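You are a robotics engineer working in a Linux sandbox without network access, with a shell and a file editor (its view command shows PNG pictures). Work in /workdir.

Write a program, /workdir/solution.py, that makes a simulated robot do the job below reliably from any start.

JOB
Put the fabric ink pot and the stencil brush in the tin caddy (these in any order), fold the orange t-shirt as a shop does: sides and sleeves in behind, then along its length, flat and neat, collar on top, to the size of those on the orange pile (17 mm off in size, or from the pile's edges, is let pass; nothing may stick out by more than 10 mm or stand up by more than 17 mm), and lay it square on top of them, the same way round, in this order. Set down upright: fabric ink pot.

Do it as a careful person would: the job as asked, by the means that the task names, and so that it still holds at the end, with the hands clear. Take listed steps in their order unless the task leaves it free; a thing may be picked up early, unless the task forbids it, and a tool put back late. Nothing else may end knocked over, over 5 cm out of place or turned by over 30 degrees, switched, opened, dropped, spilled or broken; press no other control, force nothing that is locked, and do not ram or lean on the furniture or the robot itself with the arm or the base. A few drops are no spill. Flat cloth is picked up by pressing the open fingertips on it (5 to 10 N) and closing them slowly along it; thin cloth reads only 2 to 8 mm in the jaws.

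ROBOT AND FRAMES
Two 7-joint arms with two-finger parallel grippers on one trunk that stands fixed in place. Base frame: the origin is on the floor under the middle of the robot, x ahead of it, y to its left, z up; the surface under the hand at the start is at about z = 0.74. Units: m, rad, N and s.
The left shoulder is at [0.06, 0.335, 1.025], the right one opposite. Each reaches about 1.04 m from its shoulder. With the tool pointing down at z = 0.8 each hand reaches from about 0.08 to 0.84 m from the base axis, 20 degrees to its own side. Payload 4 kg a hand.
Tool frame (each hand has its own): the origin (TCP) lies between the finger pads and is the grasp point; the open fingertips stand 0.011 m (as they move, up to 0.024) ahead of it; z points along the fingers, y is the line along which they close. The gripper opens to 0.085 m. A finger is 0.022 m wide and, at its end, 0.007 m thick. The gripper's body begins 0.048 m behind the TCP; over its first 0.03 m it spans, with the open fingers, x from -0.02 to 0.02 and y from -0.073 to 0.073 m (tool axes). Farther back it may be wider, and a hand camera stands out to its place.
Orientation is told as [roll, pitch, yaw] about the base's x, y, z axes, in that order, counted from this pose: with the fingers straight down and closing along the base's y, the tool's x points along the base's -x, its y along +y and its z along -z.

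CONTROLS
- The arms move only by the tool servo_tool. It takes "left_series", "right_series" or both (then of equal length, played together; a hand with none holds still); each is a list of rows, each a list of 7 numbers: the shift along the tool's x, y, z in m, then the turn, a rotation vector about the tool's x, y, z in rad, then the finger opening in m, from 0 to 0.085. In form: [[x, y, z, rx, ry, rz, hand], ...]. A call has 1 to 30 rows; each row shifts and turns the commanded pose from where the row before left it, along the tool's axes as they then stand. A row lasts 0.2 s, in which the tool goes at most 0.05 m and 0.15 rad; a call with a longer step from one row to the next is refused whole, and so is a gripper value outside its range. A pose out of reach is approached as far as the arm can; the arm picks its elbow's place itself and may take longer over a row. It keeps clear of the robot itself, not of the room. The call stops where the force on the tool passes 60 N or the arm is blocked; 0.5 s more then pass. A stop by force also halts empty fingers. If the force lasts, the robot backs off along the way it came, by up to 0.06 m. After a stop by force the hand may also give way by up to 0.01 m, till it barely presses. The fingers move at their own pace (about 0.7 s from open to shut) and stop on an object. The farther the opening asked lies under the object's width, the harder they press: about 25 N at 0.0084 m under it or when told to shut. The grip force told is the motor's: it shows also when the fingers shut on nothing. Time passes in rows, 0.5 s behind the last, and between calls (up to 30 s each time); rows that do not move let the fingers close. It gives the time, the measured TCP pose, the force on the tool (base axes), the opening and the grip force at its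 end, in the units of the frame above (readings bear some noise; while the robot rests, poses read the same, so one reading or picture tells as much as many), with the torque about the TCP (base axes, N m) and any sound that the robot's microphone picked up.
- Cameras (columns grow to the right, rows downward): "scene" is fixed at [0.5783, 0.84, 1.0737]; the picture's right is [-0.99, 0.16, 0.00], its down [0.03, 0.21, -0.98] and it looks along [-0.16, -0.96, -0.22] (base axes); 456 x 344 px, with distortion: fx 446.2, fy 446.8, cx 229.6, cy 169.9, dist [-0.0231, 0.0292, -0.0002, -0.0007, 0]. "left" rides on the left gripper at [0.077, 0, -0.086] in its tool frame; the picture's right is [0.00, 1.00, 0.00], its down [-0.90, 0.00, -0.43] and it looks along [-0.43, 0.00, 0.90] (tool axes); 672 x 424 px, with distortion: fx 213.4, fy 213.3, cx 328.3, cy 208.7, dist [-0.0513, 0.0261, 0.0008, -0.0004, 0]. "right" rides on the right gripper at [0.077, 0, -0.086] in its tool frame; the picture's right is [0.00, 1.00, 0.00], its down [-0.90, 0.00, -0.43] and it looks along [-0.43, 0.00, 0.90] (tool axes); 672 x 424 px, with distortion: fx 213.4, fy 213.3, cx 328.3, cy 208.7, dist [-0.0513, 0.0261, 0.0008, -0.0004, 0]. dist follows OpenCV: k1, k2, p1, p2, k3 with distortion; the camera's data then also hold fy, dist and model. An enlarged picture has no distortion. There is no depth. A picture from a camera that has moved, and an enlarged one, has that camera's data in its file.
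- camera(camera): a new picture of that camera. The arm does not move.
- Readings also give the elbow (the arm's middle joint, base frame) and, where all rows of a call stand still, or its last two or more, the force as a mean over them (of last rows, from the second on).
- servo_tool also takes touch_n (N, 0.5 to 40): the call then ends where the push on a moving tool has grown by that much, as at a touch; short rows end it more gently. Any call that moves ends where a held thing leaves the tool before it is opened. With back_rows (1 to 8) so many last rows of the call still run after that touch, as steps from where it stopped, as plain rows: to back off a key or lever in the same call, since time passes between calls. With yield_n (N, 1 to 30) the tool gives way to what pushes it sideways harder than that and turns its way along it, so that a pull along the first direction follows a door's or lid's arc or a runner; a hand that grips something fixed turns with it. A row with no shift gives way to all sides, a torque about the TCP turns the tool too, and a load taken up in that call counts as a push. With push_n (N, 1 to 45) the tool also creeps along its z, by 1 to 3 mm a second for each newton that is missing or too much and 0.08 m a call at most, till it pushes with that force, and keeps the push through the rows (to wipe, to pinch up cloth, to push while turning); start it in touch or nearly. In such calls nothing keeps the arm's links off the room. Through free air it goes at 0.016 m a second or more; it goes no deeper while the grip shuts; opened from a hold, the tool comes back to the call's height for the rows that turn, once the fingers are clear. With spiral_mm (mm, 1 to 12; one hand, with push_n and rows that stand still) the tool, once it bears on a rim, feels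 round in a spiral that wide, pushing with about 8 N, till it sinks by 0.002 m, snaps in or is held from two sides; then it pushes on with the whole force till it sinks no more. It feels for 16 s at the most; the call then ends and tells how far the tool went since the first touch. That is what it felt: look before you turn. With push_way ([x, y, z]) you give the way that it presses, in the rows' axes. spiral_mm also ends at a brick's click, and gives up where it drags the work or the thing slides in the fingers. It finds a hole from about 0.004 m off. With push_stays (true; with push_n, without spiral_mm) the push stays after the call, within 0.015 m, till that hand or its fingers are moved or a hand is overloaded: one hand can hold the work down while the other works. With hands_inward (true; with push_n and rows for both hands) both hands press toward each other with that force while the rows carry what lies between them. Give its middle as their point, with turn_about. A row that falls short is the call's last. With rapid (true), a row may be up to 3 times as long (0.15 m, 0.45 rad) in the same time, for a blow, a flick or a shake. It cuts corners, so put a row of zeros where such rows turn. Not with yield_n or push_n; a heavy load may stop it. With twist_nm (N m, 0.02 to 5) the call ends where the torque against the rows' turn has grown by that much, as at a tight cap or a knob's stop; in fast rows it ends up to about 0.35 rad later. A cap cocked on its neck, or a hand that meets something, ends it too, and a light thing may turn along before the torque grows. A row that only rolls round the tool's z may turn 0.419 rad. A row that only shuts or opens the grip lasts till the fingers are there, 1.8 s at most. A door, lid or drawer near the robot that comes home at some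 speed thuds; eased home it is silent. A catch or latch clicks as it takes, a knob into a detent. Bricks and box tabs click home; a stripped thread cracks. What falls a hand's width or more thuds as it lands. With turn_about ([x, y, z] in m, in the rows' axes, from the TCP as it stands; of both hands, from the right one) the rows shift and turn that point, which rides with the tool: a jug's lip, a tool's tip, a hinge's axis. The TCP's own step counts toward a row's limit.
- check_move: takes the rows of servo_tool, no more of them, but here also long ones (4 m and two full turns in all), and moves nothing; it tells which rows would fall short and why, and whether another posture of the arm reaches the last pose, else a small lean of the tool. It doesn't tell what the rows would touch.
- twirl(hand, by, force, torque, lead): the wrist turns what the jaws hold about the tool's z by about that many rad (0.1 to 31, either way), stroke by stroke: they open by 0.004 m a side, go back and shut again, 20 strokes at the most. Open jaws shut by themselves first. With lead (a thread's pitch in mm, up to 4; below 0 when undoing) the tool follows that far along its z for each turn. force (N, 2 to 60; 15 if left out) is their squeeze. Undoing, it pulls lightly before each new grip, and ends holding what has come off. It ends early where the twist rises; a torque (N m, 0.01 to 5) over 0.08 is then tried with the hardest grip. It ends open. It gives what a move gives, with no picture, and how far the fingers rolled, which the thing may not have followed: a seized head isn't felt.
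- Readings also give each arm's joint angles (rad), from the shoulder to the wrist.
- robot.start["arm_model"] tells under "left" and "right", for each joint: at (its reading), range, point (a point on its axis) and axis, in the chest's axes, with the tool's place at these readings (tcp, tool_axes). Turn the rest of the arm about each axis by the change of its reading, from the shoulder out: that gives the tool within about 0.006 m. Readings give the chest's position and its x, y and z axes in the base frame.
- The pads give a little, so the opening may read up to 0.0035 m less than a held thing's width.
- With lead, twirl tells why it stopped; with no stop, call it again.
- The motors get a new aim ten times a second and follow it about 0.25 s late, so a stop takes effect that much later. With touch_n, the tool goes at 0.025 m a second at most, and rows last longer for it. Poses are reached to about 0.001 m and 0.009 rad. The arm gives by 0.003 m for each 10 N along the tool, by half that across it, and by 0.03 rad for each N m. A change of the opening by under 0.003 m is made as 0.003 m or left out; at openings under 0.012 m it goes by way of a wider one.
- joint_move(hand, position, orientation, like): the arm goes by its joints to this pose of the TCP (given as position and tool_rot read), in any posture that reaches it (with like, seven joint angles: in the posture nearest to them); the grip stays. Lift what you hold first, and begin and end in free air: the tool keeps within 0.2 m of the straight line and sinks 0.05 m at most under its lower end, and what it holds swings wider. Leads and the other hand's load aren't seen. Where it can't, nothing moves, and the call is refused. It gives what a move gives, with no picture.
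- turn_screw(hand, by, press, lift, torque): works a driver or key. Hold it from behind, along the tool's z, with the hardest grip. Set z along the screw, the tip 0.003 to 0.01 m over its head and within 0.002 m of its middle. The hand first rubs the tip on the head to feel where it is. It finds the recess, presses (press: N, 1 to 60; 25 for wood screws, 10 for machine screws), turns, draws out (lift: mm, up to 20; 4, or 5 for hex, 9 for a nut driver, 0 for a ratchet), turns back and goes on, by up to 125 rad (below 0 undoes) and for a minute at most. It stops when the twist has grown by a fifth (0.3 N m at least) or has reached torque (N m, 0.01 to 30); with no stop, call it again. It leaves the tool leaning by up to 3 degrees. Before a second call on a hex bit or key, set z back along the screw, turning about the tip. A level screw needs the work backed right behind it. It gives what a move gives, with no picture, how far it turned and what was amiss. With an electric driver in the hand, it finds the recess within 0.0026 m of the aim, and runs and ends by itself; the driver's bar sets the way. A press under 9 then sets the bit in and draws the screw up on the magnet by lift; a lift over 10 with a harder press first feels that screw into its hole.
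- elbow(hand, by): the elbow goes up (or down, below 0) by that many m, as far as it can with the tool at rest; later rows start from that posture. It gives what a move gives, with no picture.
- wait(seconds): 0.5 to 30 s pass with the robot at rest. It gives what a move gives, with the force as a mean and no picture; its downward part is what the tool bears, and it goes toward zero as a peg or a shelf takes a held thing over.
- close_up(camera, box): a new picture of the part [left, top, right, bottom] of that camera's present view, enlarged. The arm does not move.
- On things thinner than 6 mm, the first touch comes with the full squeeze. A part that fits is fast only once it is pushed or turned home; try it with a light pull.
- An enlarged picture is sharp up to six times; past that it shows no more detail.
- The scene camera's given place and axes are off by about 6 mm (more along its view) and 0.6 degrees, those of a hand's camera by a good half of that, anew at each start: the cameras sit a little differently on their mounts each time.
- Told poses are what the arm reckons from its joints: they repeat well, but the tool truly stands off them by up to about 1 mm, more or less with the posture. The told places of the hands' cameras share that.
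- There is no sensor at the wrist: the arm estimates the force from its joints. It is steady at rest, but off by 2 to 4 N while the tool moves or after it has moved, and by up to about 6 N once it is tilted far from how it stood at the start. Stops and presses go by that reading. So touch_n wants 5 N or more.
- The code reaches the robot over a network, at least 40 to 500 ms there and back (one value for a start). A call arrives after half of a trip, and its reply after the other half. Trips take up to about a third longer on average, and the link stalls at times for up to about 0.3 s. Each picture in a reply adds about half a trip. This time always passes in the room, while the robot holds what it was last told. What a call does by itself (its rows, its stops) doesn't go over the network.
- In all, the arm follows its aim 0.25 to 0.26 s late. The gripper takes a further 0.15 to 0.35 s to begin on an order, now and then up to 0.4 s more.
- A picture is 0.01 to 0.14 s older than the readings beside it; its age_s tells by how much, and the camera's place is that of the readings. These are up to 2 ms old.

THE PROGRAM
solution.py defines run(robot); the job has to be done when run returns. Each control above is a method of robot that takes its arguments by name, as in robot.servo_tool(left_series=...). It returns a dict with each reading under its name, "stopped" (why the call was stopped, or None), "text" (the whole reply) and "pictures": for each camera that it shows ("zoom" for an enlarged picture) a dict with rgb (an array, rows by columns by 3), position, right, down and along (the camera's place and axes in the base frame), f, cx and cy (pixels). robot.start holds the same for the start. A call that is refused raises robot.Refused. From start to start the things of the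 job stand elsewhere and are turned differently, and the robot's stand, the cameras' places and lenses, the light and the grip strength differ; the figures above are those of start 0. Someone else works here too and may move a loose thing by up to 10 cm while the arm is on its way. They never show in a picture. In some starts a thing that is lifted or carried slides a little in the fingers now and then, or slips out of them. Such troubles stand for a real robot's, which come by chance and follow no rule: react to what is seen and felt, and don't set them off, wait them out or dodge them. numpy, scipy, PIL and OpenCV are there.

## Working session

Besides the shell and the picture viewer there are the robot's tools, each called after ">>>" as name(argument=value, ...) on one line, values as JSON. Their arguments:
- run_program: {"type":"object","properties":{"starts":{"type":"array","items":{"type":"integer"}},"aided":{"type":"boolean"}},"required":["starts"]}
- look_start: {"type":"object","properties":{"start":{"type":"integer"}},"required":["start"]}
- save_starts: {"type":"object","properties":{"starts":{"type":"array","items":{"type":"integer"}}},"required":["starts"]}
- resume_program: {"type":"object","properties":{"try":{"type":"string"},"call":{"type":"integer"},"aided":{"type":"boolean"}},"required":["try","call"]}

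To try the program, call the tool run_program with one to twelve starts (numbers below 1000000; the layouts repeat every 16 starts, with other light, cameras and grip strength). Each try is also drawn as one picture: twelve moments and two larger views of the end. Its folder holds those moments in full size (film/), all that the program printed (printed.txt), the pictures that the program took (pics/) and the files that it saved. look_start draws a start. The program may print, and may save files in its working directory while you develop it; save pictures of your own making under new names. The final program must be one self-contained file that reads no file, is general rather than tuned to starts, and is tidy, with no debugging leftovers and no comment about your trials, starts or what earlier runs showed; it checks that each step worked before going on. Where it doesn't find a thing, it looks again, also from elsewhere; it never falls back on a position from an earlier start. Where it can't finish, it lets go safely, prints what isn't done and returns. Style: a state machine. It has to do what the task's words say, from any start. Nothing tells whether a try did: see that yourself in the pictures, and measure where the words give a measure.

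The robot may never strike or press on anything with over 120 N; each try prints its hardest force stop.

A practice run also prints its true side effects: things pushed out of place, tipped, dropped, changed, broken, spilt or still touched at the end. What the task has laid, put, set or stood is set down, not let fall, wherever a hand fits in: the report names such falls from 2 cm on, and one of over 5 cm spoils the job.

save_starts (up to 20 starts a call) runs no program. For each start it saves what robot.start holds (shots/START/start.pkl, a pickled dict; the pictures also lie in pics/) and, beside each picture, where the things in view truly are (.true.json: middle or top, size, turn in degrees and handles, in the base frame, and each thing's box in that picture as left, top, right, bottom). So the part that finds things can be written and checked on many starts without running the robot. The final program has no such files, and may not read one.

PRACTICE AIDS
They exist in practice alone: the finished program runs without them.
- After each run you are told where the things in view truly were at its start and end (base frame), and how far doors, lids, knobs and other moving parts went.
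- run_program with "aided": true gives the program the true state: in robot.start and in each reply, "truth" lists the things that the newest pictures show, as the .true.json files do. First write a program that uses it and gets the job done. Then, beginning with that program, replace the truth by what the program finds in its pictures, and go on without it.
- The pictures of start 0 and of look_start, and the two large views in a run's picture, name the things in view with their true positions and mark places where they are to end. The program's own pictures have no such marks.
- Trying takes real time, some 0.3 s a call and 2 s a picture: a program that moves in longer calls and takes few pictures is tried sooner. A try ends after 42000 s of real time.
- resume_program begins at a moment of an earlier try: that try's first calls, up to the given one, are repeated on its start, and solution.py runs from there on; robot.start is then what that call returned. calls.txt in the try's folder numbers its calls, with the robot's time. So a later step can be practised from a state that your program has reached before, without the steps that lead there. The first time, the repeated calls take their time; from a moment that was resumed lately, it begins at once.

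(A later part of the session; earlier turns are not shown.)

```bash
cd /workdir; cat src/p2_view.py src/p3_find.py
```

```text
# ---------------------------------------------------------------- pictures

FINGER_SLOPE = 0.09      # below this slope of a ray, the hand's own fingers stand in the picture
PALM_SLOPE = 0.5         # and below this one the gap between them ends


class View:
    """A hand camera's picture, its pixels sorted by colour, and its place in the base frame."""

    def __init__(self, hand, picture, opening, mount):
        self.hand = hand
        self.mount = mount
        self.told_position = np.array(picture["position"], float)
        self.told_axes = np.column_stack([picture["right"], picture["down"], picture["along"]])
        self.focal = np.array([picture["f"], picture.get("fy", picture["f"])], float)
        self.centre = np.array([picture["cx"], picture["cy"]], float)
        self.dist = np.array(picture.get("dist", np.zeros(5)), float)

        rgb = cv2.GaussianBlur(np.asarray(picture["rgb"], np.float32), (0, 0), 0.8) + 6
        red, green, blue = np.moveaxis(rgb, 2, 0)
        rows, columns = np.indices(red.shape)
        across = np.abs(columns - self.centre[0]) / self.focal[0]
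        below = (rows - self.centre[1]) / self.focal[1]
        between_fingers = (across < opening / 0.24 - 0.06) & (below < PALM_SLOPE)
        self.clear = (below < FINGER_SLOPE) | between_fingers

        self.redness = np.log(red / green)
        warmth = np.log(red / blue)
        cloth = (self.redness > 0.36) & (warmth > 0.8) & self.clear
        seen = cloth.sum() > 500
        self.cloth_redness = np.median(self.redness[cloth]) - 0.18 if seen else 0.32
        cloth_green = np.median(green[cloth]) if seen else 0.65 * np.median(green[self.clear])
        shade = np.log(green / cloth_green)
        blue = (warmth < -0.2) & self.clear
        beside_blue = cv2.dilate(blue.astype(np.uint8), np.ones((5, 5), np.uint8)) > 0
        dark = (warmth < 0.45) & (shade < -0.3) & self.clear
        self.masks = {
            "blue": blue,
            "bluish": ((warmth < -0.1) | (beside_blue & (warmth < 0.12)) | (dark & (warmth < 0.2))) & self.clear,
            "dark": dark & ~beside_blue,
            "grey": (warmth < 0.24) & (shade < 0.5) & self.clear,
            "warm": (warmth > 0.27) & self.clear,
        }

    def pose(self, mount=None):
        """The camera's place and axes, with the turn and shift on its mount allowed for."""
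        mount = self.mount if mount is None else mount
        return self.told_position + self.told_axes @ mount[3:], self.told_axes @ cv2.Rodrigues(mount[:3])[0]

    def project(self, points):
        position, axes = self.pose()
        seen = (np.asarray(points) - position) @ axes
        x, y = np.moveaxis(seen[..., :2] / np.maximum(seen[..., 2:], 1e-3), -1, 0)
        k1, k2, p1, p2, k3 = self.dist
        r2 = np.minimum(x * x + y * y, 6.0)
        gain = 1 + r2 * (k1 + r2 * (k2 + r2 * k3))
        bent = [x * gain + 2 * p1 * x * y + p2 * (r2 + 2 * x * x), y * gain + p1 * (r2 + 2 * y * y) + 2 * p2 * x * y]
        return np.clip(np.stack(bent, -1) * self.focal + self.centre, -5000, 5000)

    def ground(self, pixels, z, mount=None):
        """Where the rays of these pixels meet the level z."""
        position, axes = self.pose(mount)
        bent = ((np.asarray(pixels, float) - self.centre) / self.focal).reshape(-1, 1, 2)
        slopes = cv2.undistortPoints(bent, np.eye(3), self.dist).reshape(-1, 2)
        rays = np.column_stack([slopes, np.ones(len(slopes))]) @ axes.T
        return position + rays * ((z - position[2]) / np.minimum(rays[:, 2], -1e-3))[:, None]

    def sample(self, image, points):
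        """The values of a picture-sized array at a grid of points; zero outside the picture."""
        pixels = self.project(points).astype(np.float32)
        return cv2.remap(image.astype(np.float32), pixels[..., 0], pixels[..., 1], cv2.INTER_LINEAR)

    def cloth_outlines(self, z):
        """The orange patches, largest first, as (outline at level z, whether it is wholly in view)."""
        scale = 3
        fine = cv2.resize(self.redness * self.clear, None, fx=scale, fy=scale, interpolation=cv2.INTER_LINEAR)
        inner = cv2.erode(self.clear.astype(np.uint8), np.ones((5, 5), np.uint8), borderValue=0)
        patches = []
        for rough in contours(fine > self.cloth_redness):
            inside = cv2.fillPoly(np.zeros(fine.shape, np.uint8), [rough], 1) > 0
            level = np.median(fine[inside & (fine > self.cloth_redness)]) - 0.17      # leaves out its shadow
            for pixels in contours(inside & (fine > level)):
                whole = inner[pixels[:, 1] // scale, pixels[:, 0] // scale].all()
                patches.append((self.ground((pixels + 0.5) / scale - 0.5, z)[:, :2], whole))
        return sorted(patches, key=lambda patch: -area(patch[0]))

    def cloth_at(self, point, z):
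        """The outline of the orange patch with its middle near this point, if it is wholly in view."""
        for outline, whole in self.cloth_outlines(z):
            if whole and np.linalg.norm(middle(convex(outline)) - point[:2]) < 0.1:
                return outline
        return None


def contours(mask):
    """The pixels round each large patch of a mask."""
    mask = cv2.morphologyEx(mask.astype(np.uint8), cv2.MORPH_OPEN, np.ones((5, 5), np.uint8))
    return [line[:, 0] for line in cv2.findContours(mask, cv2.RETR_EXTERNAL, cv2.CHAIN_APPROX_NONE)[0] if len(line) > 300]


def area(outline):
    return cv2.contourArea(outline.astype(np.float32))


def middle(outline):
    moments = cv2.moments(outline.astype(np.float32))
    return np.array([moments["m10"], moments["m01"]]) / moments["m00"]


def convex(outline):
    """The convex hull of an outline, with a point at every millimetre."""
    corners = cv2.convexHull(outline.astype(np.float32))[:, 0].astype(float)
    return np.vstack([np.linspace(a, b, int(np.linalg.norm(b - a) / 0.001) + 1, endpoint=False)
                      for a, b in zip(corners, np.roll(corners, -1, axis=0))])


def match_features(first, second, outline, z, patch=20, reach=30):
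    """Pairs of pixels in two views that show the same spots of the cloth inside an outline."""
    step, margin = 0.001, (patch + reach + 8) * 0.001
    low, high = outline.min(0) - margin, outline.max(0) + margin
    points = Frame(0, 0).grid(np.arange(low[0], high[0], step), np.arange(low[1], high[1], step), z)
    plans = [view.sample(np.minimum(view.redness, view.cloth_redness + 0.12), points) for view in (first, second)]
    box = np.ones((2 * patch + 3,) * 2, np.uint8)
    usable = [cv2.erode((view.sample(view.clear, points) > 0.99).astype(np.uint8), box) for view in (first, second)]
    region = np.zeros(points.shape[:2], np.uint8)
    cv2.fillPoly(region, [np.round((outline - low) / step)[:, ::-1].astype(np.int32)], 1)
    region = cv2.dilate(region, np.ones((7, 7), np.uint8)) & usable[0]
    corners = cv2.goodFeaturesToTrack(plans[0], 60, 0.03, 12, mask=region, blockSize=15)
    here, there = [], []
    for column, row in [] if corners is None else corners[:, 0].astype(int):
        template = plans[0][row - patch:row + patch + 1, column - patch:column + patch + 1]
        size = patch + reach
        score = cv2.matchTemplate(plans[1][row - size:row + size + 1, column - size:column + size + 1],
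                                  template, cv2.TM_CCOEFF_NORMED)
        i, j = np.unravel_index(score.argmax(), score.shape)
        if score[i, j] > 0.85 and 0 < min(i, j) and max(i, j) < 2 * reach and usable[1][row + i - reach, column + j - reach]:
            shift = [i - reach + peak_offset(score[i - 1:i + 2, j]), j - reach + peak_offset(score[i, j - 1:j + 2]), 0]
            here.append(points[row, column])
            there.append(points[row, column] + step * np.array(shift))
    return first.project(np.reshape(here, (-1, 3))), second.project(np.reshape(there, (-1, 3)))


def peak_offset(three):
    return 0.5 * (three[0] - three[2]) / min(three[0] - 2 * three[1] + three[2], -1e-9)


def fit_mounts(views, outline):
    """How each camera truly sits on its mount, such that all views agree on the flat shirt.

    Returns the corrections by hand and the disagreement that is left.
    """
    pairs = [(a, b, *match_features(a, b, outline, CLOTH_Z)) for i, a in enumerate(views) for b in views[i + 1:]]
    pairs = [pair for pair in pairs if len(pair[2]) >= 5]
    if len(pairs) < len(views):
        raise Trouble("too little of the shirt is seen to true the cameras")
    spread = np.tile([0.006] * 3 + [0.0035] * 3, 2)

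    def mounts_of(x):
        return dict(zip(HANDS, np.split(x * spread, 2)))

    def gaps(x):
        mounts = mounts_of(x)
        return np.concatenate([(a.ground(p, CLOTH_Z, mounts[a.hand]) - b.ground(q, CLOTH_Z, mounts[b.hand]))[:, :2].ravel()
                               for a, b, p, q in pairs])

    fit = least_squares(lambda x: np.r_[gaps(x) / 0.001, x], np.zeros(12), loss="soft_l1")
    return mounts_of(fit.x), float(np.median(np.abs(gaps(fit.x))))


def height_of_cloth(first, second, outline):
    """The level at which two views agree best on the cloth inside an outline."""
    centre, half = middle(outline), 0.42 * np.ptp(outline, axis=0)
    spans = [np.arange(-h, h, 0.002) for h in half]

    def likeness(z):
        points = Frame(*centre).grid(*spans, z)
        both = np.minimum(first.sample(first.clear, points), second.sample(second.clear, points)) > 0.99
        if both.mean() < 0.5:
            return 0.0
        return np.corrcoef(*(view.sample(view.redness, points)[both] for view in (first, second)))[0, 1]

    level = max(np.arange(TABLE_Z, TABLE_Z + 0.12, 0.001), key=likeness)
    if likeness(level) < 0.7:
        raise Trouble("the top of the pile is not seen from two sides")
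    return float(level)


# ---------------------------------------------------------------- the shirt, the pile and the caddy

@dataclass(frozen=True)
class Panel:
    """A flat thing: its frame lies in its middle, with u along its length."""
    frame: Frame
    length: float
    width: float
    top: float = CLOTH_Z

    @property
    def foot(self):
        """Its frame, moved to the middle of the end where u is least."""
        return self.frame.moved(u=-self.length / 2)

    def distance(self, point):
        """How far a point lies outside it, seen from above; below zero inside."""
        return float(np.max(np.abs(self.frame.local(point)) - [self.length / 2, self.width / 2]))


def measure_shirt(outline):
    """The open shirt as a panel as wide as its body, with u from the hem to the collar."""
    points = outline[::3]
    tree = cKDTree(outline)
    centre = Frame(*middle(outline))

    def lopsidedness(x):
        frame = centre.moved(turn=x[0]).moved(v=x[1] / 100)
        mirrored = frame.local(points) * [1, -1] @ about("z", frame.yaw)[:2, :2].T + [frame.x, frame.y]
        return np.minimum(tree.query(mirrored)[0], 0.02).mean()

    rough = min(range(-90, 90, 3), key=lambda turn: lopsidedness([turn, 0]))
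    fit = minimize(lopsidedness, [rough, 0], method="Nelder-Mead",
                   options={"initial_simplex": [[rough, 0], [rough + 1, 0], [rough, 0.3]], "xatol": 0.01})
    frame = centre.moved(turn=fit.x[0]).moved(v=fit.x[1] / 100)
    u, v = frame.local(outline).T
    if u[np.abs(v).argmax()] < 0:            # the sleeves are at the collar's end
        frame, u, v = frame.moved(turn=180), -u, -v
    hem = np.median(u[(u < 0) & (np.abs(v) < 0.1)])
    body = (u > hem + 0.02) & (u < hem + 0.15)
    shirt = Panel(frame.moved(u=(hem + u.max()) / 2), u.max() - hem, 2 * np.median(np.abs(v[body])))
    return shirt if fit.fun < 0.005 and 0.3 < shirt.length < 0.6 and np.ptp(v) > shirt.width + 0.05 else None


def side_line(outline, frame, side, span):
    """The edge on one side (1 left, -1 right) of a frame's u axis as a line v = offset + slope * u."""
    u, v = frame.local(outline).T
    chosen = (u > span[0]) & (u < span[1]) & (side * v > 0)
    if chosen.sum() < 20:
        raise Trouble("an edge of the cloth is not where it should be")
    return robust_line(u[chosen], v[chosen])


def midline(outline, yaw):
    """A frame on the line midway between the side edges of folded cloth, and the width there."""
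    frame = Frame(*middle(outline), yaw)
    for _ in range(2):
        u = frame.local(outline)[:, 0]
        left, right = (side_line(outline, frame, side, (u.min() + 0.025, u.max() - 0.04)) for side in (1, -1))
        frame = frame.moved(v=(left[0] + right[0]) / 2, turn=np.degrees(left[1] + right[1]) / 2)
    return frame, left[0] - right[0]


def measure_strip(outline, yaw):
    """The shirt with both sides folded in, with u from the hem to the collar."""
    frame, width = midline(outline, yaw)
    u, v = frame.local(outline).T
    hem = np.median(u[(u < 0) & (np.abs(v) < 0.4 * width)])
    return Panel(frame.moved(u=(hem + u.max()) / 2), u.max() - hem, width)


def measure_stack(outline, yaw, top):
    """The box round a folded shirt, whose print may reach its edge; u runs about along `yaw`."""
    outline = convex(outline)
    frame, _ = midline(outline, yaw)
    seen = frame.local(outline)
    return Panel(frame.moved(*(seen.min(0) + seen.max(0)) / 2), *np.ptp(seen, axis=0), top)


CADDY = Panel(Frame(0, 0), length=0.12, width=0.17, top=TABLE_Z + 0.03)
CADDY_FLOOR_Z = TABLE_Z + 0.003
CADDY_WALL = 0.007


def find_caddy(view, near, reach):
    """The grey rectangle of the caddy's size with wood around it, within `reach` of a frame."""
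    step, border = 0.002, 0.014
    inside = np.ones((round(CADDY.length / step), round(CADDY.width / step)), np.float32)
    inside = np.pad(inside, round(border / step))
    ring = 1 - inside
    span = np.arange(-reach - 0.1, reach + 0.1, step)

    def best_at(turn):
        frame = Frame(near.x, near.y, turn)
        points = frame.grid(span, span, CADDY.top)
        grey, wood, clear = (view.sample(mask, points) for mask in (view.masks["grey"], view.masks["warm"], view.clear))

        def total(image, kernel):
            return cv2.matchTemplate(image, kernel, cv2.TM_CCORR) / kernel.sum()

        filled = total(clear - 2 * wood, inside) / np.maximum(total(clear, inside), 0.6)
        framed = total(wood - grey, ring) / np.maximum(total(clear, ring), 0.5)
        score = (filled + framed) / 2 * (total(grey, inside) > 0.25)
        i, j = np.unravel_index(score.argmax(), score.shape)
        offset = span[0] + step * (np.array([i, j]) + (np.array(inside.shape) - 1) / 2)
        return score[i, j], frame.moved(*offset)

    def best_of(turns):
        return max((best_at(turn) for turn in turns), key=lambda found: found[0])

    score, frame = best_of(best_of(range(-90, 90, 10))[1].yaw + np.arange(-6, 7, 1.5))
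    return replace(CADDY, frame=frame) if score > 0.6 else None


# ---------------------------------------------------------------- the pot and the brush

@dataclass(frozen=True)
class Kind:
    """A round thing, known in a picture by one part of one colour."""
    name: str
    height: float
    radius: float
    core: str                # the View's mask that shows the core of that part
    colour: str              # and the one that shows all of it
    profile: tuple           # that part: (distance from the thing's middle along its axis, radius)
    hold: float              # where along its axis it is gripped


POT = Kind("fabric ink pot", 0.052, 0.024, "dark", "dark", ((0.015, 0.0235), (0.026, 0.0235)), 0.012)
BRUSH = Kind("stencil brush", 0.094, 0.012, "blue", "bluish",
             ((-0.006, 0.011), (0.012, 0.012), (0.043, 0.008), (0.047, 0.005)), 0.012)


@dataclass(frozen=True)
class Thing:
    """A pot or brush on the table. When it lies, the frame's u runs from its foot to its top."""
    kind: Kind
    frame: Frame
    upright: bool

    def point(self, along=0.0):
        if self.upright:
            return self.frame.point(z=TABLE_Z + self.kind.height / 2 + along)
        return self.frame.point(u=along, z=TABLE_Z + self.kind.radius)

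    def surface(self):
        """Points all over the coloured part."""
        angles = np.linspace(0, 2 * np.pi, 20, endpoint=False)[:, None]
        first = heading(self.frame.yaw) if self.upright else UP
        circle = np.cos(angles) * first + np.sin(angles) * heading(self.frame.yaw + 90)
        return np.vstack([self.point(along) + radius * circle for along, radius in self.kind.profile])


def agreement(thing, view):
    """Overlap (0 to 1) of the thing's coloured part with that colour in the picture."""
    hull = cv2.convexHull(view.project(thing.surface()).astype(np.float32))[:, 0]
    border = 0.2 * np.sqrt(area(hull)) + 2
    low = np.maximum(hull.min(0) - border, 0).astype(int)
    high = np.minimum(hull.max(0) + border + 1, view.clear.shape[::-1]).astype(int)
    if (high - low).min() < 4:
        return 0.0
    size, scale = high - low, 4
    fine = np.zeros(size[::-1] * scale, np.uint8)
    cv2.fillConvexPoly(fine, np.round(((hull - low + 0.5) * scale - 0.5) * 16).astype(np.int32), 255, shift=4)
    window = np.s_[low[1]:high[1], low[0]:high[0]]
    model = cv2.resize(fine, tuple(map(int, size)), interpolation=cv2.INTER_AREA) / 255 * view.clear[window]
    if model.sum() < 0.6 * area(hull) + 1:
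        return 0.0
    seen = view.masks[thing.kind.colour][window]
    return np.minimum(model, seen).sum() / np.maximum(model, seen).sum()


def mean_agreement(thing, views):
    """The agreement in the two views that show the thing best."""
    return np.mean(sorted(agreement(thing, view) for view in views)[-2:])


def guesses(kind, view):
    """For each patch of the right colour and about the right size, the poses that could show so."""
    mask = cv2.morphologyEx(view.masks[kind.core].astype(np.uint8), cv2.MORPH_OPEN, np.ones((3, 3), np.uint8))
    _, _, stats, centres = cv2.connectedComponentsWithStats(mask)
    along = np.mean([ring[0] for ring in kind.profile])
    for size, centre in zip(stats[1:, cv2.CC_STAT_AREA], centres[1:]):
        for upright, yaw in [(True, 0)] + [(False, yaw) for yaw in range(0, 360, 20)]:
            offset = Thing(kind, Frame(0, 0, yaw), upright).point(along)
            x, y, _ = view.ground([centre], offset[2])[0] - offset
            thing = Thing(kind, Frame(x, y, yaw), upright)
            if not 0.25 < size / (area(cv2.convexHull(view.project(thing.surface()).astype(np.float32))) + 1) < 4:
                break
            yield thing


def settle(thing, views):
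    """The pose near this one that agrees best with the views."""
    def posed(x):
        turn = 0 if thing.upright else 3 * x[2]
        return replace(thing, frame=thing.frame.moved(x[0] / 1000, x[1] / 1000, turn))

    fit = minimize(lambda x: -mean_agreement(posed(x), views), np.zeros(3), method="Nelder-Mead",
                   options={"initial_simplex": np.vstack([np.zeros(3), 3 * np.eye(3)]), "xatol": 0.2, "fatol": 0.002})
    return -fit.fun, posed(fit.x)


def find_thing(kind, views, near, reach, upright=None):
    """The pot or brush within `reach` of a point, as all these views show it; None if they don't."""
    found = [thing for view in views for thing in guesses(kind, view)
             if np.linalg.norm(thing.point()[:2] - near[:2]) < reach and upright in (None, thing.upright)]
    found.sort(key=lambda thing: -mean_agreement(thing, views))
    best = [thing for thing in found if thing.upright][:2] + [thing for thing in found if not thing.upright][:4]
    score, thing = max((settle(thing, views) for thing in best), key=lambda fit: fit[0], default=(0, None))
    return thing if score > 0.55 else None
```

```bash
cd /workdir; cat dev/tab.py dev/ev.py dev/strips.py dev/mont.py dev/ed.py; ls runs | tr '\n' ' '
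```

```text
# tab.py RUN: packets' corners against the pile's box, in mm
import sys,glob,re,ast,numpy as np; sys.path.insert(0,'/workdir/dev')
from ev import pile
for d in sorted(glob.glob(f'runs/{sys.argv[1]}_start*'),key=lambda s:int(s.split('start')[1])):
    s=int(d.split('start')[1]); px,py,yaw=pile(s); L=open(d+'/log.txt').read()
    g=lambda p:(re.findall(p,L) or [''])[-1]
    print(s,g(r'VAR \d+ (.*)'),'strip',g(r'measure_strip \S+ (\S+)'),'pinch',[tuple(round(float(v)*1e3,1) for v in x) for x in re.findall(r'PINCH \w+ (\S+) (\S+)',L)])
    a=np.radians(yaw); R=np.array([[np.cos(a),-np.sin(a)],[np.sin(a),np.cos(a)]])
    for tag,t in re.findall(r'TRUTH (lay\d|inspect\w*) (.*)',L):
        t=ast.literal_eval(t); c=(np.array(t['corners'])[:,:2]-[px,py])@R*1e3; n=(np.array(t['neck'][:2])-[px,py])@R*1e3
        k=lambda su,sv:c[np.argmax(c@[su,sv])]
        print('    %-8s far L %4.0f R %4.0f | near L %4.0f R %4.0f u %4.0f %4.0f| neck %4.0f %4.0f | top %.3f'%(tag,k(1,1)[1]-94.5,k(1,-1)[1]+94.5,k(-1,1)[1]-94.5,k(-1,-1)[1]+94.5,k(-1,1)[0]+114.5,k(-1,-1)[0]+114.5,n[0]-114.5,n[1],t['top_z']))
# ev.py RUN [extra zooms] [starts...] -> tmp/m.png: last right picture from above with the true pile box, and the last zooms
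import sys,glob,cv2,numpy as np; sys.path.insert(0,'/workdir/dev')
from util import *
def pile(s):
    s%=16
    return {5:(0.536,-0.41,1),10:(0.536,-0.41,1),13:(0.586,-0.36,1),8:(0.530,-0.359,0)}.get(s,(0.536,-0.36,1))
def tile(d,extra=0):
    s=int(d.split('start')[1]); px,py,yaw=pile(s)
    f=sorted(glob.glob(d+'/pics/*_right.png'))[-1]; p=loadpic(f)
    im=np.ascontiguousarray(ortho(p,0.80,px-0.15,px+0.1495,py-0.15,py+0.1495,0.001))[:300,:300].copy()
    a=np.radians(yaw); R=np.array([[np.cos(a),-np.sin(a)],[np.sin(a),np.cos(a)]])
    q=np.array([[1,1],[1,-1],[-1,-1],[-1,1]])*[0.1145,0.0945]@R.T
    cv2.polylines(im,[np.round(150-q[:,::-1]*1000).astype(np.int32)],True,(0,255,0),1)
    cv2.putText(im,d.split('/')[-1],(2,12),0,0.45,(0,0,255),1); out=[im]
    for z in sorted(glob.glob(d+'/pics/*_zoom.png'))[::-1][:1+extra]:
        a=cv2.imread(z)[:,:,::-1]; k=min(360/a.shape[1],300/a.shape[0]); a=cv2.resize(a,None,fx=k,fy=k,interpolation=cv2.INTER_AREA)
        out.append(np.pad(a,((0,300-a.shape[0]),(0,360-a.shape[1]),(0,0))))
    o=np.hstack(out); return np.pad(o,((0,0),(0,300+360*(1+extra)-o.shape[1]),(0,0)))
if __name__=='__main__':
    ex=int(sys.argv[2]) if len(sys.argv)>2 else 0; n=3 if ex==0 else 2
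    D=sorted(glob.glob(f'runs/{sys.argv[1]}_start*'),key=lambda s:int(s.split('start')[1]))
    if sys.argv[3:]: D=[d for d in D if d.split('start')[1] in sys.argv[3:]]
    T=[tile(d,ex) for d in D]
    T+=[np.zeros_like(T[0])]*(-len(T)%n)
    save('tmp/m.png',np.vstack([np.hstack(T[i:i+n]) for i in range(0,len(T),n)]))
import sys,glob,re,cv2,numpy as np; sys.path.insert(0,'/workdir/dev')
from util import *
def pic_after(d,state,cam='right'):
    L=open(d+'/log.txt').read(); i=L.index('STATE '+state); n=len(re.findall(r'camera '+cam,L[:i]))
    return sorted(glob.glob(f'{d}/pics/*_{cam}.png'))[n+1]
T=[]
for a in sys.argv[1:]:
    r,s=a.split(':'); d=f'runs/{r}_start{s}'; oy=-0.05*(int(s)%16 in(5,10)); ox=0.05*(int(s)%16==13); col=[]
    for st,x1 in(('pinch_second_side',0.79),('pinch_middle',0.66)):
        col.append(ortho(loadpic(pic_after(d,st)),0.748,0.40+ox,x1+ox,-0.27+oy,0.2399+oy,0.00125))
    im=np.vstack([c[:,:408] for c in col]).copy(); cv2.putText(im,a,(2,14),0,0.5,(0,0,255),1); T.append(im[:520])
T=[np.pad(t,((0,520-t.shape[0]),(0,0),(0,0))) for t in T]; T+=[np.zeros_like(T[0])]*(-len(T)%4)
save('tmp/m.png',np.vstack([np.hstack(T[i:i+4]) for i in range(0,len(T),4)]))
import sys,cv2,numpy as np
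def mont(files,out,cols=3,w=660):
    ims=[]
    for f in files:
        a=cv2.imread(f); a=cv2.resize(a,(w,int(a.shape[0]*w/a.shape[1])),interpolation=cv2.INTER_CUBIC if w>a.shape[1] else cv2.INTER_AREA)
        cv2.putText(a,f.split('/')[-1],(4,14),0,0.5,(255,0,0),1); ims.append(a)
    rows=[]
    for i in range(0,len(ims),cols):
        r=ims[i:i+cols]; h=max(a.shape[0] for a in r)
        r=[np.pad(a,((0,h-a.shape[0]),(0,0),(0,0))) for a in r]+[np.zeros((h,w,3),np.uint8)]*(cols-len(r))
        rows.append(np.hstack(r))
    cv2.imwrite(out,np.vstack(rows))
if __name__=='__main__': mont(sys.argv[3:],'/workdir/tmp/m.png',int(sys.argv[1]),int(sys.argv[2]))
class Ed:
    def __init__(s,p): s.p='/workdir/src/'+p; s.s=open(s.p).read()
    def __call__(s,a,b):
        assert s.s.count(a)==1,(a,s.s.count(a)); s.s=s.s.replace(a,b); open(s.p,'w').write(s.s); return s
base,view,find,arms,job=(Ed(p) for p in('p1_base.py','p2_view.py','p3_find.py','p4_arms.py','p5_job.py'))
002_start1 003_start1 003_start12 004_start12 005_start12 006_start0 006_start1 006_start7 007_start0 007_start1 007_start2 008_start0 008_start1 008_start2 010_start0 010_start1 010_start11 010_start16 010_start17 010_start2 010_start4 010_start6 011_start0 011_start1 011_start11 011_start2 011_start4 011_start6 012_start0 012_start1 012_start11 012_start16 012_start17 012_start18 012_start2 012_start20 012_start4 012_start6 013_start0 013_start1 013_start11 013_start16 013_start17 013_start18 013_start2 013_start20 013_start4 013_start6 014_start0 014_start10 014_start12 014_start13 014_start14 014_start15 014_start2 014_start3 014_start4 014_start5 014_start8 014_start9 015_start0 015_start1 015_start10 015_start13 015_start3 015_start5 015_start8 015_start9 016_start11 016_start12 016_start14 016_start15 016_start16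 016_start17 016_start2 016_start21 016_start26 016_start4 016_start6 016_start7 017_start12 018_start16 
```

```bash
cd /workdir; python3 dev/tab.py 016; python3 dev/ev.py 016 0; cp tmp/m.png tmp/a.png; python3 dev/strips.py 015:0 015:1 015:3 015:5 015:8 015:9 015:10 015:13
```

```text
2 ((0.004, 0.004), 0.0476, (0.016, 0.022, 0.016)) strip 0.4410x0.1804 pinch [(4.1, 4.4), (4.4, 5.3), (6.5, 8.3)]
    lay0     far L   -7 R   -5 | near L   -7 R    6 u   17   25| neck   -8   -3 | top 0.830
    lay1     far L    5 R   -4 | near L   -6 R   16 u   18   16| neck   -5    2 | top 0.828
    lay2     far L    9 R   -3 | near L   -6 R   15 u   18   17| neck   -5    4 | top 0.828
    inspect  far L   10 R   -2 | near L   -4 R   15 u   11    0| neck   -5    4 | top 0.818
4 ((0.012, 0.02), 0.0476, (0.008, 0.016, 0.008)) strip 0.4396x0.1363 pinch [(4.4, 6.4), (5.3, 4.8)]
6 ((0.004, 0.016), 0.056, (0.016, 0.008, 0.016)) strip 0.4417x0.1711 pinch [(4.4, 4.4), (4.8, 4.8), (7.2, 7.2)]
    lay0     far L  -21 R   -5 | near L  -17 R    9 u   23   21| neck  -11    4 | top 0.834
    lay1     far L    2 R  -10 | near L  -18 R   10 u   24   20| neck   -6    5 | top 0.832
    lay2     far L   11 R   -4 | near L  -16 R    9 u   23   23| neck   -7    1 | top 0.832
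    inspect  far L   11 R   -5 | near L  -21 R    8 u    5    7| neck   -8    1 | top 0.820
7 ((0.004, 0.004), 0.056, (0.016, 0.022, 0.016)) strip 0.4351x0.1591 pinch [(5.7, 3.1), (4.4, 3.9), (6.8, 6.8)]
    lay0     far L   10 R    4 | near L   -6 R   13 u   18   21| neck   -4   25 | top 0.828
    lay1     far L   12 R    5 | near L   -5 R   13 u   19   21| neck   -3   29 | top 0.827
    lay2     far L   12 R   -3 | near L   -4 R   14 u   20   22| neck   -3   30 | top 0.827
11 ((0.004, 0.004), 0.056, (0.016, 0.022, 0.016)) strip 0.4397x0.1784 pinch [(3.2, 3.2), (5.2, 3.6), (7.6, 7.6)]
    lay0     far L   24 R    6 | near L   -8 R   10 u   20   22| neck  -11   11 | top 0.828
    lay1     far L   38 R    5 | near L   -7 R   11 u   21   24| neck   -7   11 | top 0.827
    lay2     far L   40 R   -2 | near L   -9 R   10 u   20   23| neck   -8   12 | top 0.827
12 ((0.004, 0.016), 0.0476, (0.016, 0.008, 0.016)) strip 0.4369x0.1735 pinch [(4.7, 4.4), (3.9, 3.9), (7.5, 7.5)]
    lay0     far L   22 R    1 | near L  -11 R   13 u   24   18| neck   -8    6 | top 0.827
    lay1     far L   22 R   -1 | near L   -9 R   12 u   24   19| neck  -10    6 | top 0.828
    lay2     far L   23 R   -0 | near L   -9 R   11 u   25   21| neck   -6    6 | top 0.827
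14 ((0.004, 0.016), 0.056, (0.016, 0.008, 0.016)) strip 0.4276x0.1578 pinch [(3.2, 4.8), (4.4, 3.6), (7.6, 6.4)]
    lay0     far L   16 R   25 | near L  -10 R   12 u   17   27| neck  -25   26 | top 0.838
    lay1     far L   24 R   15 | near L  -11 R   11 u   18   28| neck  -25   29 | top 0.836
    lay2     far L   17 R   14 | near L  -12 R   11 u   16   28| neck  -26   29 | top 0.838
15 ((0.012, 0.02), 0.0476, (0.008, 0.016, 0.008)) strip 0.4414x0.1495 pinch [(4.4, 4.4), (4.4, 3.7)]
16 ((0.004, 0.004), 0.0476, (0.016, 0.022, 0.016)) strip 0.4372x0.1849 pinch [(4.8, 4.1), (4.8, 4.8), (6.0, 6.4)]
    lay0     far L   13 R    6 | near L   -9 R    4 u   17   21| neck   -5    0 | top 0.830
    lay1     far L   15 R    7 | near L   -8 R    4 u   19   23| neck   -4    0 | top 0.829
    lay2     far L   18 R    9 | near L   -9 R    4 u   17   23| neck   -5    4 | top 0.830
17 ((0.012, 0.02), 0.052, (0.008, 0.016, 0.008)) strip 0.4345x0.1581 pinch [(4.4, 4.0), (5.2, 4.4), (6.0, 6.8)]
    lay0     far L    6 R    8 | near L  -18 R   13 u   21   26| neck  -11   12 | top 0.832
    lay1     far L   15 R    6 | near L  -16 R   14 u   21   26| neck  -10    9 | top 0.831
    lay2     far L   20 R   -4 | near L  -16 R   15 u   21   26| neck  -10    9 | top 0.831
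21 ((0.004, 0.016), 0.0476, (0.016, 0.008, 0.016)) strip 0.4236x0.1624 pinch [(3.9, 3.9), (3.3, 3.9), (8.7, 8.4)]
    lay0     far L    9 R    8 | near L  -18 R   14 u   16   20| neck   -6    4 | top 0.828
    lay1     far L   17 R    8 | near L  -17 R   13 u   17   22| neck   -6    4 | top 0.829
    lay2     far L   17 R    9 | near L  -16 R   14 u   20   20| neck   -4    5 | top 0.828
    inspect  far L   17 R    9 | near L  -13 R   16 u   11   -1| neck   -4    5 | top 0.816
26 ((0.012, 0.02), 0.052, (0.008, 0.016, 0.008)) strip 0.4347x0.1589 pinch [(4.9, 4.9), (2.9, 5.2), (6.7, 8.1)]
    lay0     far L   12 R   -4 | near L  -15 R    8 u   20   14| neck  -17   -8 | top 0.834
    lay1     far L    8 R   -1 | near L  -16 R    8 u   18   15| neck  -17   -5 | top 0.834
    lay2     far L    9 R   -1 | near L  -15 R    7 u   19   15| neck  -17   -5 | top 0.833
```

View /workdir/tmp/a.png

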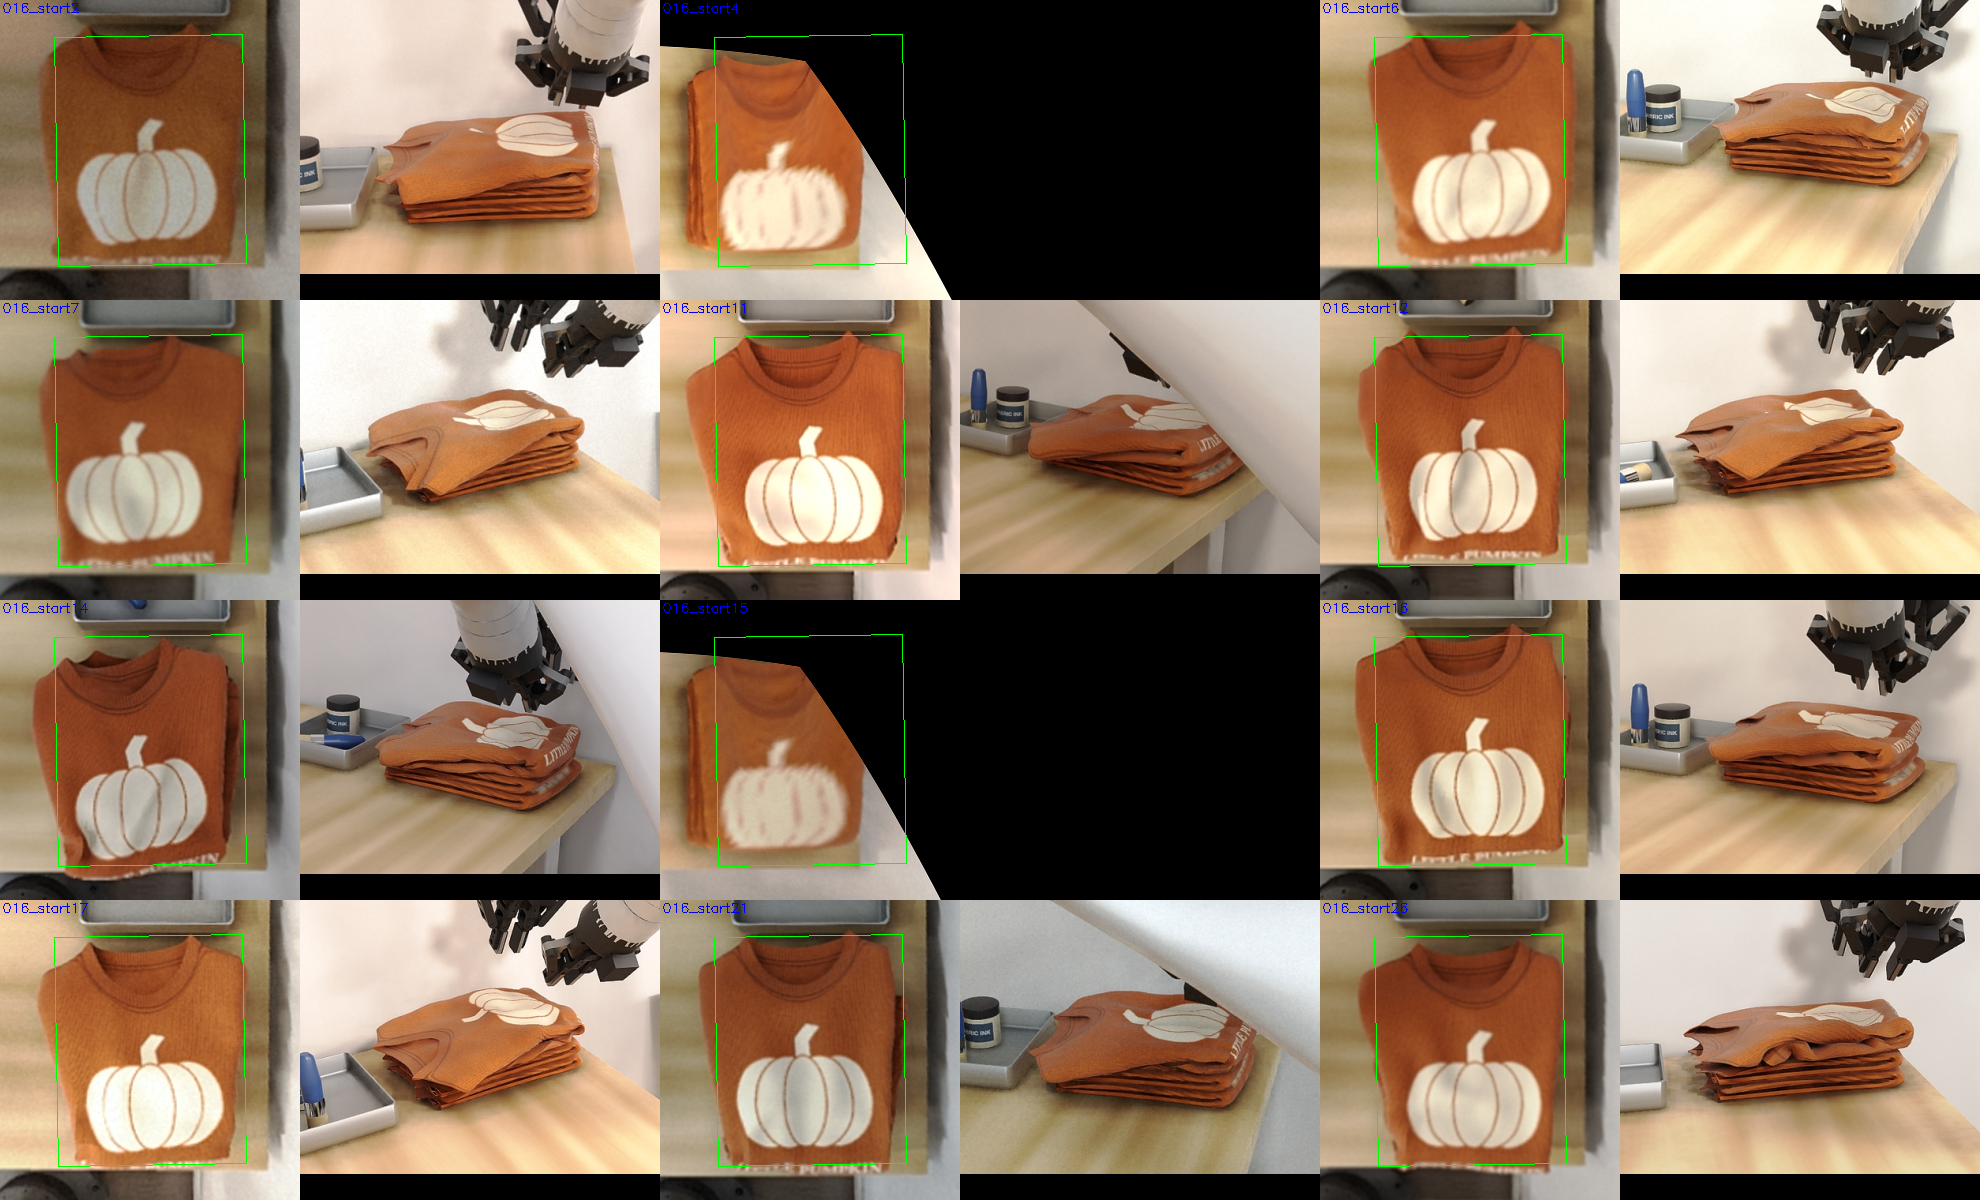

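View /workdir/tmp/m.png

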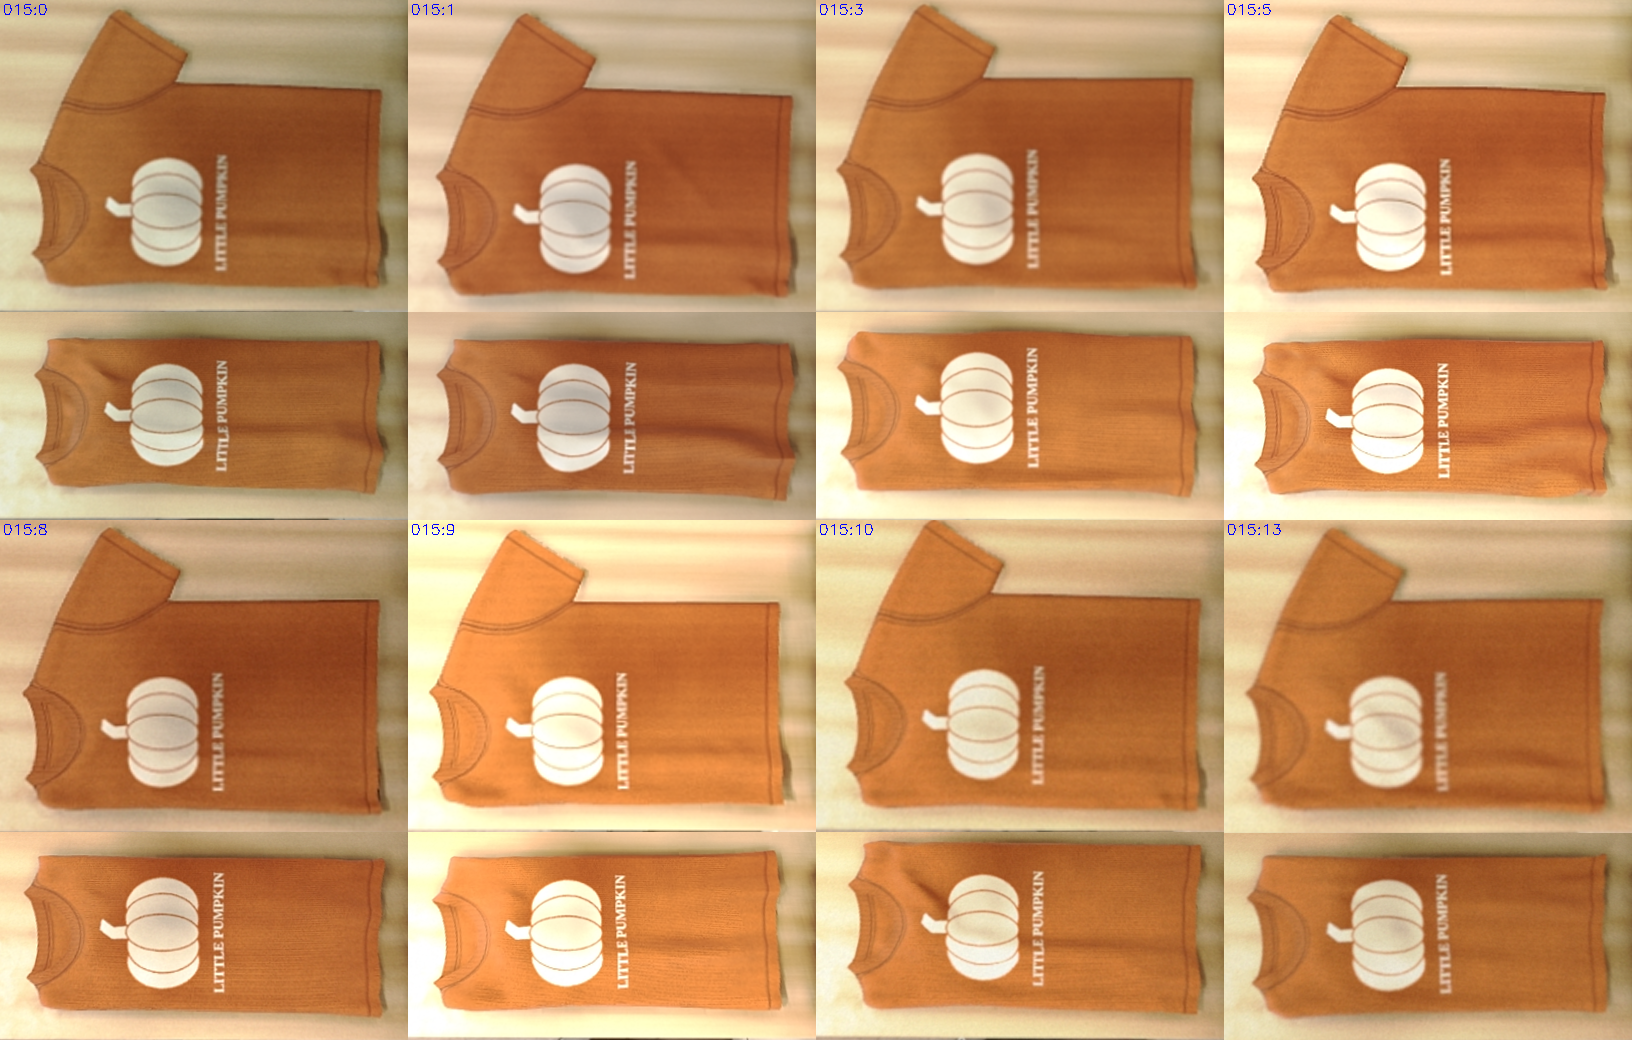

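View /workdir/start0/pics/000_scene.png

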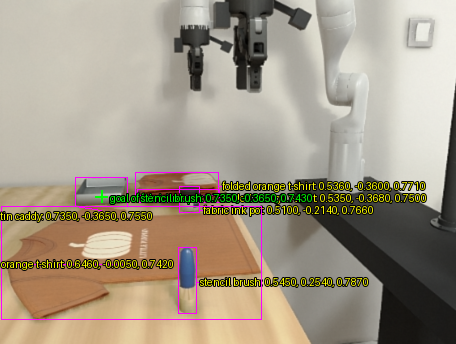

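```bash
cd /workdir; ls runs/016_start16/pics | grep png | tr '\n' ' '; F=""; for s in 16 2 11 12; do F="$F $(ls runs/016_start$s/pics/*_zoom.png | head -3 | tr '\n' ' ')"; done; python3 dev/mont.py 6 320 $F; grep -n "TRUTH" runs/016_start16/log.txt | cut -c1-900 | head -4
```

```text
000_left.png 000_right.png 000_scene.png 005_left.png 006_right.png 010_right.png 013_right.png 016_right.png 018_right.png 020_right.png 024_left.png 025_right.png 031_right.png 033_right.png 040_right.png 048_right.png 052_left.png 053_right.png 058_right.png 060_right.png 067_right.png 074_right.png 078_right.png 091_right.png 101_right.png 111_zoom.png 113_zoom.png 115_zoom.png 118_left.png 119_right.png 120_scene.png 123_left.png 124_right.png 125_scene.png 128_left.png 129_right.png 130_scene.png 134_zoom.png 137_right.png 173:    TRUTH pinch_second_side {'corners': [[0.661, -0.235, 0.752], [0.757, 0.113, 0.745], [0.437, 0.172, 0.754], [0.425, -0.232, 0.745]], 'top_z': 0.764, 'own_corners': [[0.472, -0.234, 0.742], [0.661, -0.235, 0.752], [0.757, 0.113, 0.745], [0.559, 0.113, 0.741]], 'neck': [0.539, 0.194, 0.742]}
203:    TRUTH pinch_middle {'corners': [[0.618, -0.213, 0.742], [0.606, 0.171, 0.75], [0.428, 0.148, 0.749], [0.418, -0.199, 0.747]], 'top_z': 0.773, 'own_corners': [[0.463, -0.207, 0.742], [0.56, -0.214, 0.741], [0.473, 0.087, 0.748], [0.572, 0.094, 0.741]], 'neck': [0.527, 0.172, 0.742]}
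224:    TRUTH lay0 {'corners': [[0.642, -0.447, 0.788], [0.622, -0.251, 0.792], [0.437, -0.276, 0.799], [0.444, -0.452, 0.811]], 'top_z': 0.83, 'own_corners': [[0.584, -0.272, 0.791], [0.602, -0.412, 0.795], [0.598, -0.337, 0.799], [0.571, -0.365, 0.795]], 'neck': [0.645, -0.358, 0.783]}
234:    TRUTH lay1 {'corners': [[0.645, -0.446, 0.79], [0.624, -0.249, 0.788], [0.439, -0.275, 0.798], [0.446, -0.452, 0.81]], 'top_z': 0.829, 'own_corners': [[0.588, -0.279, 0.789], [0.615, -0.411, 0.786], [0.6, -0.34, 0.798], [0.577, -0.361, 0.795]], 'neck': [0.646, -0.358, 0.783]}
```

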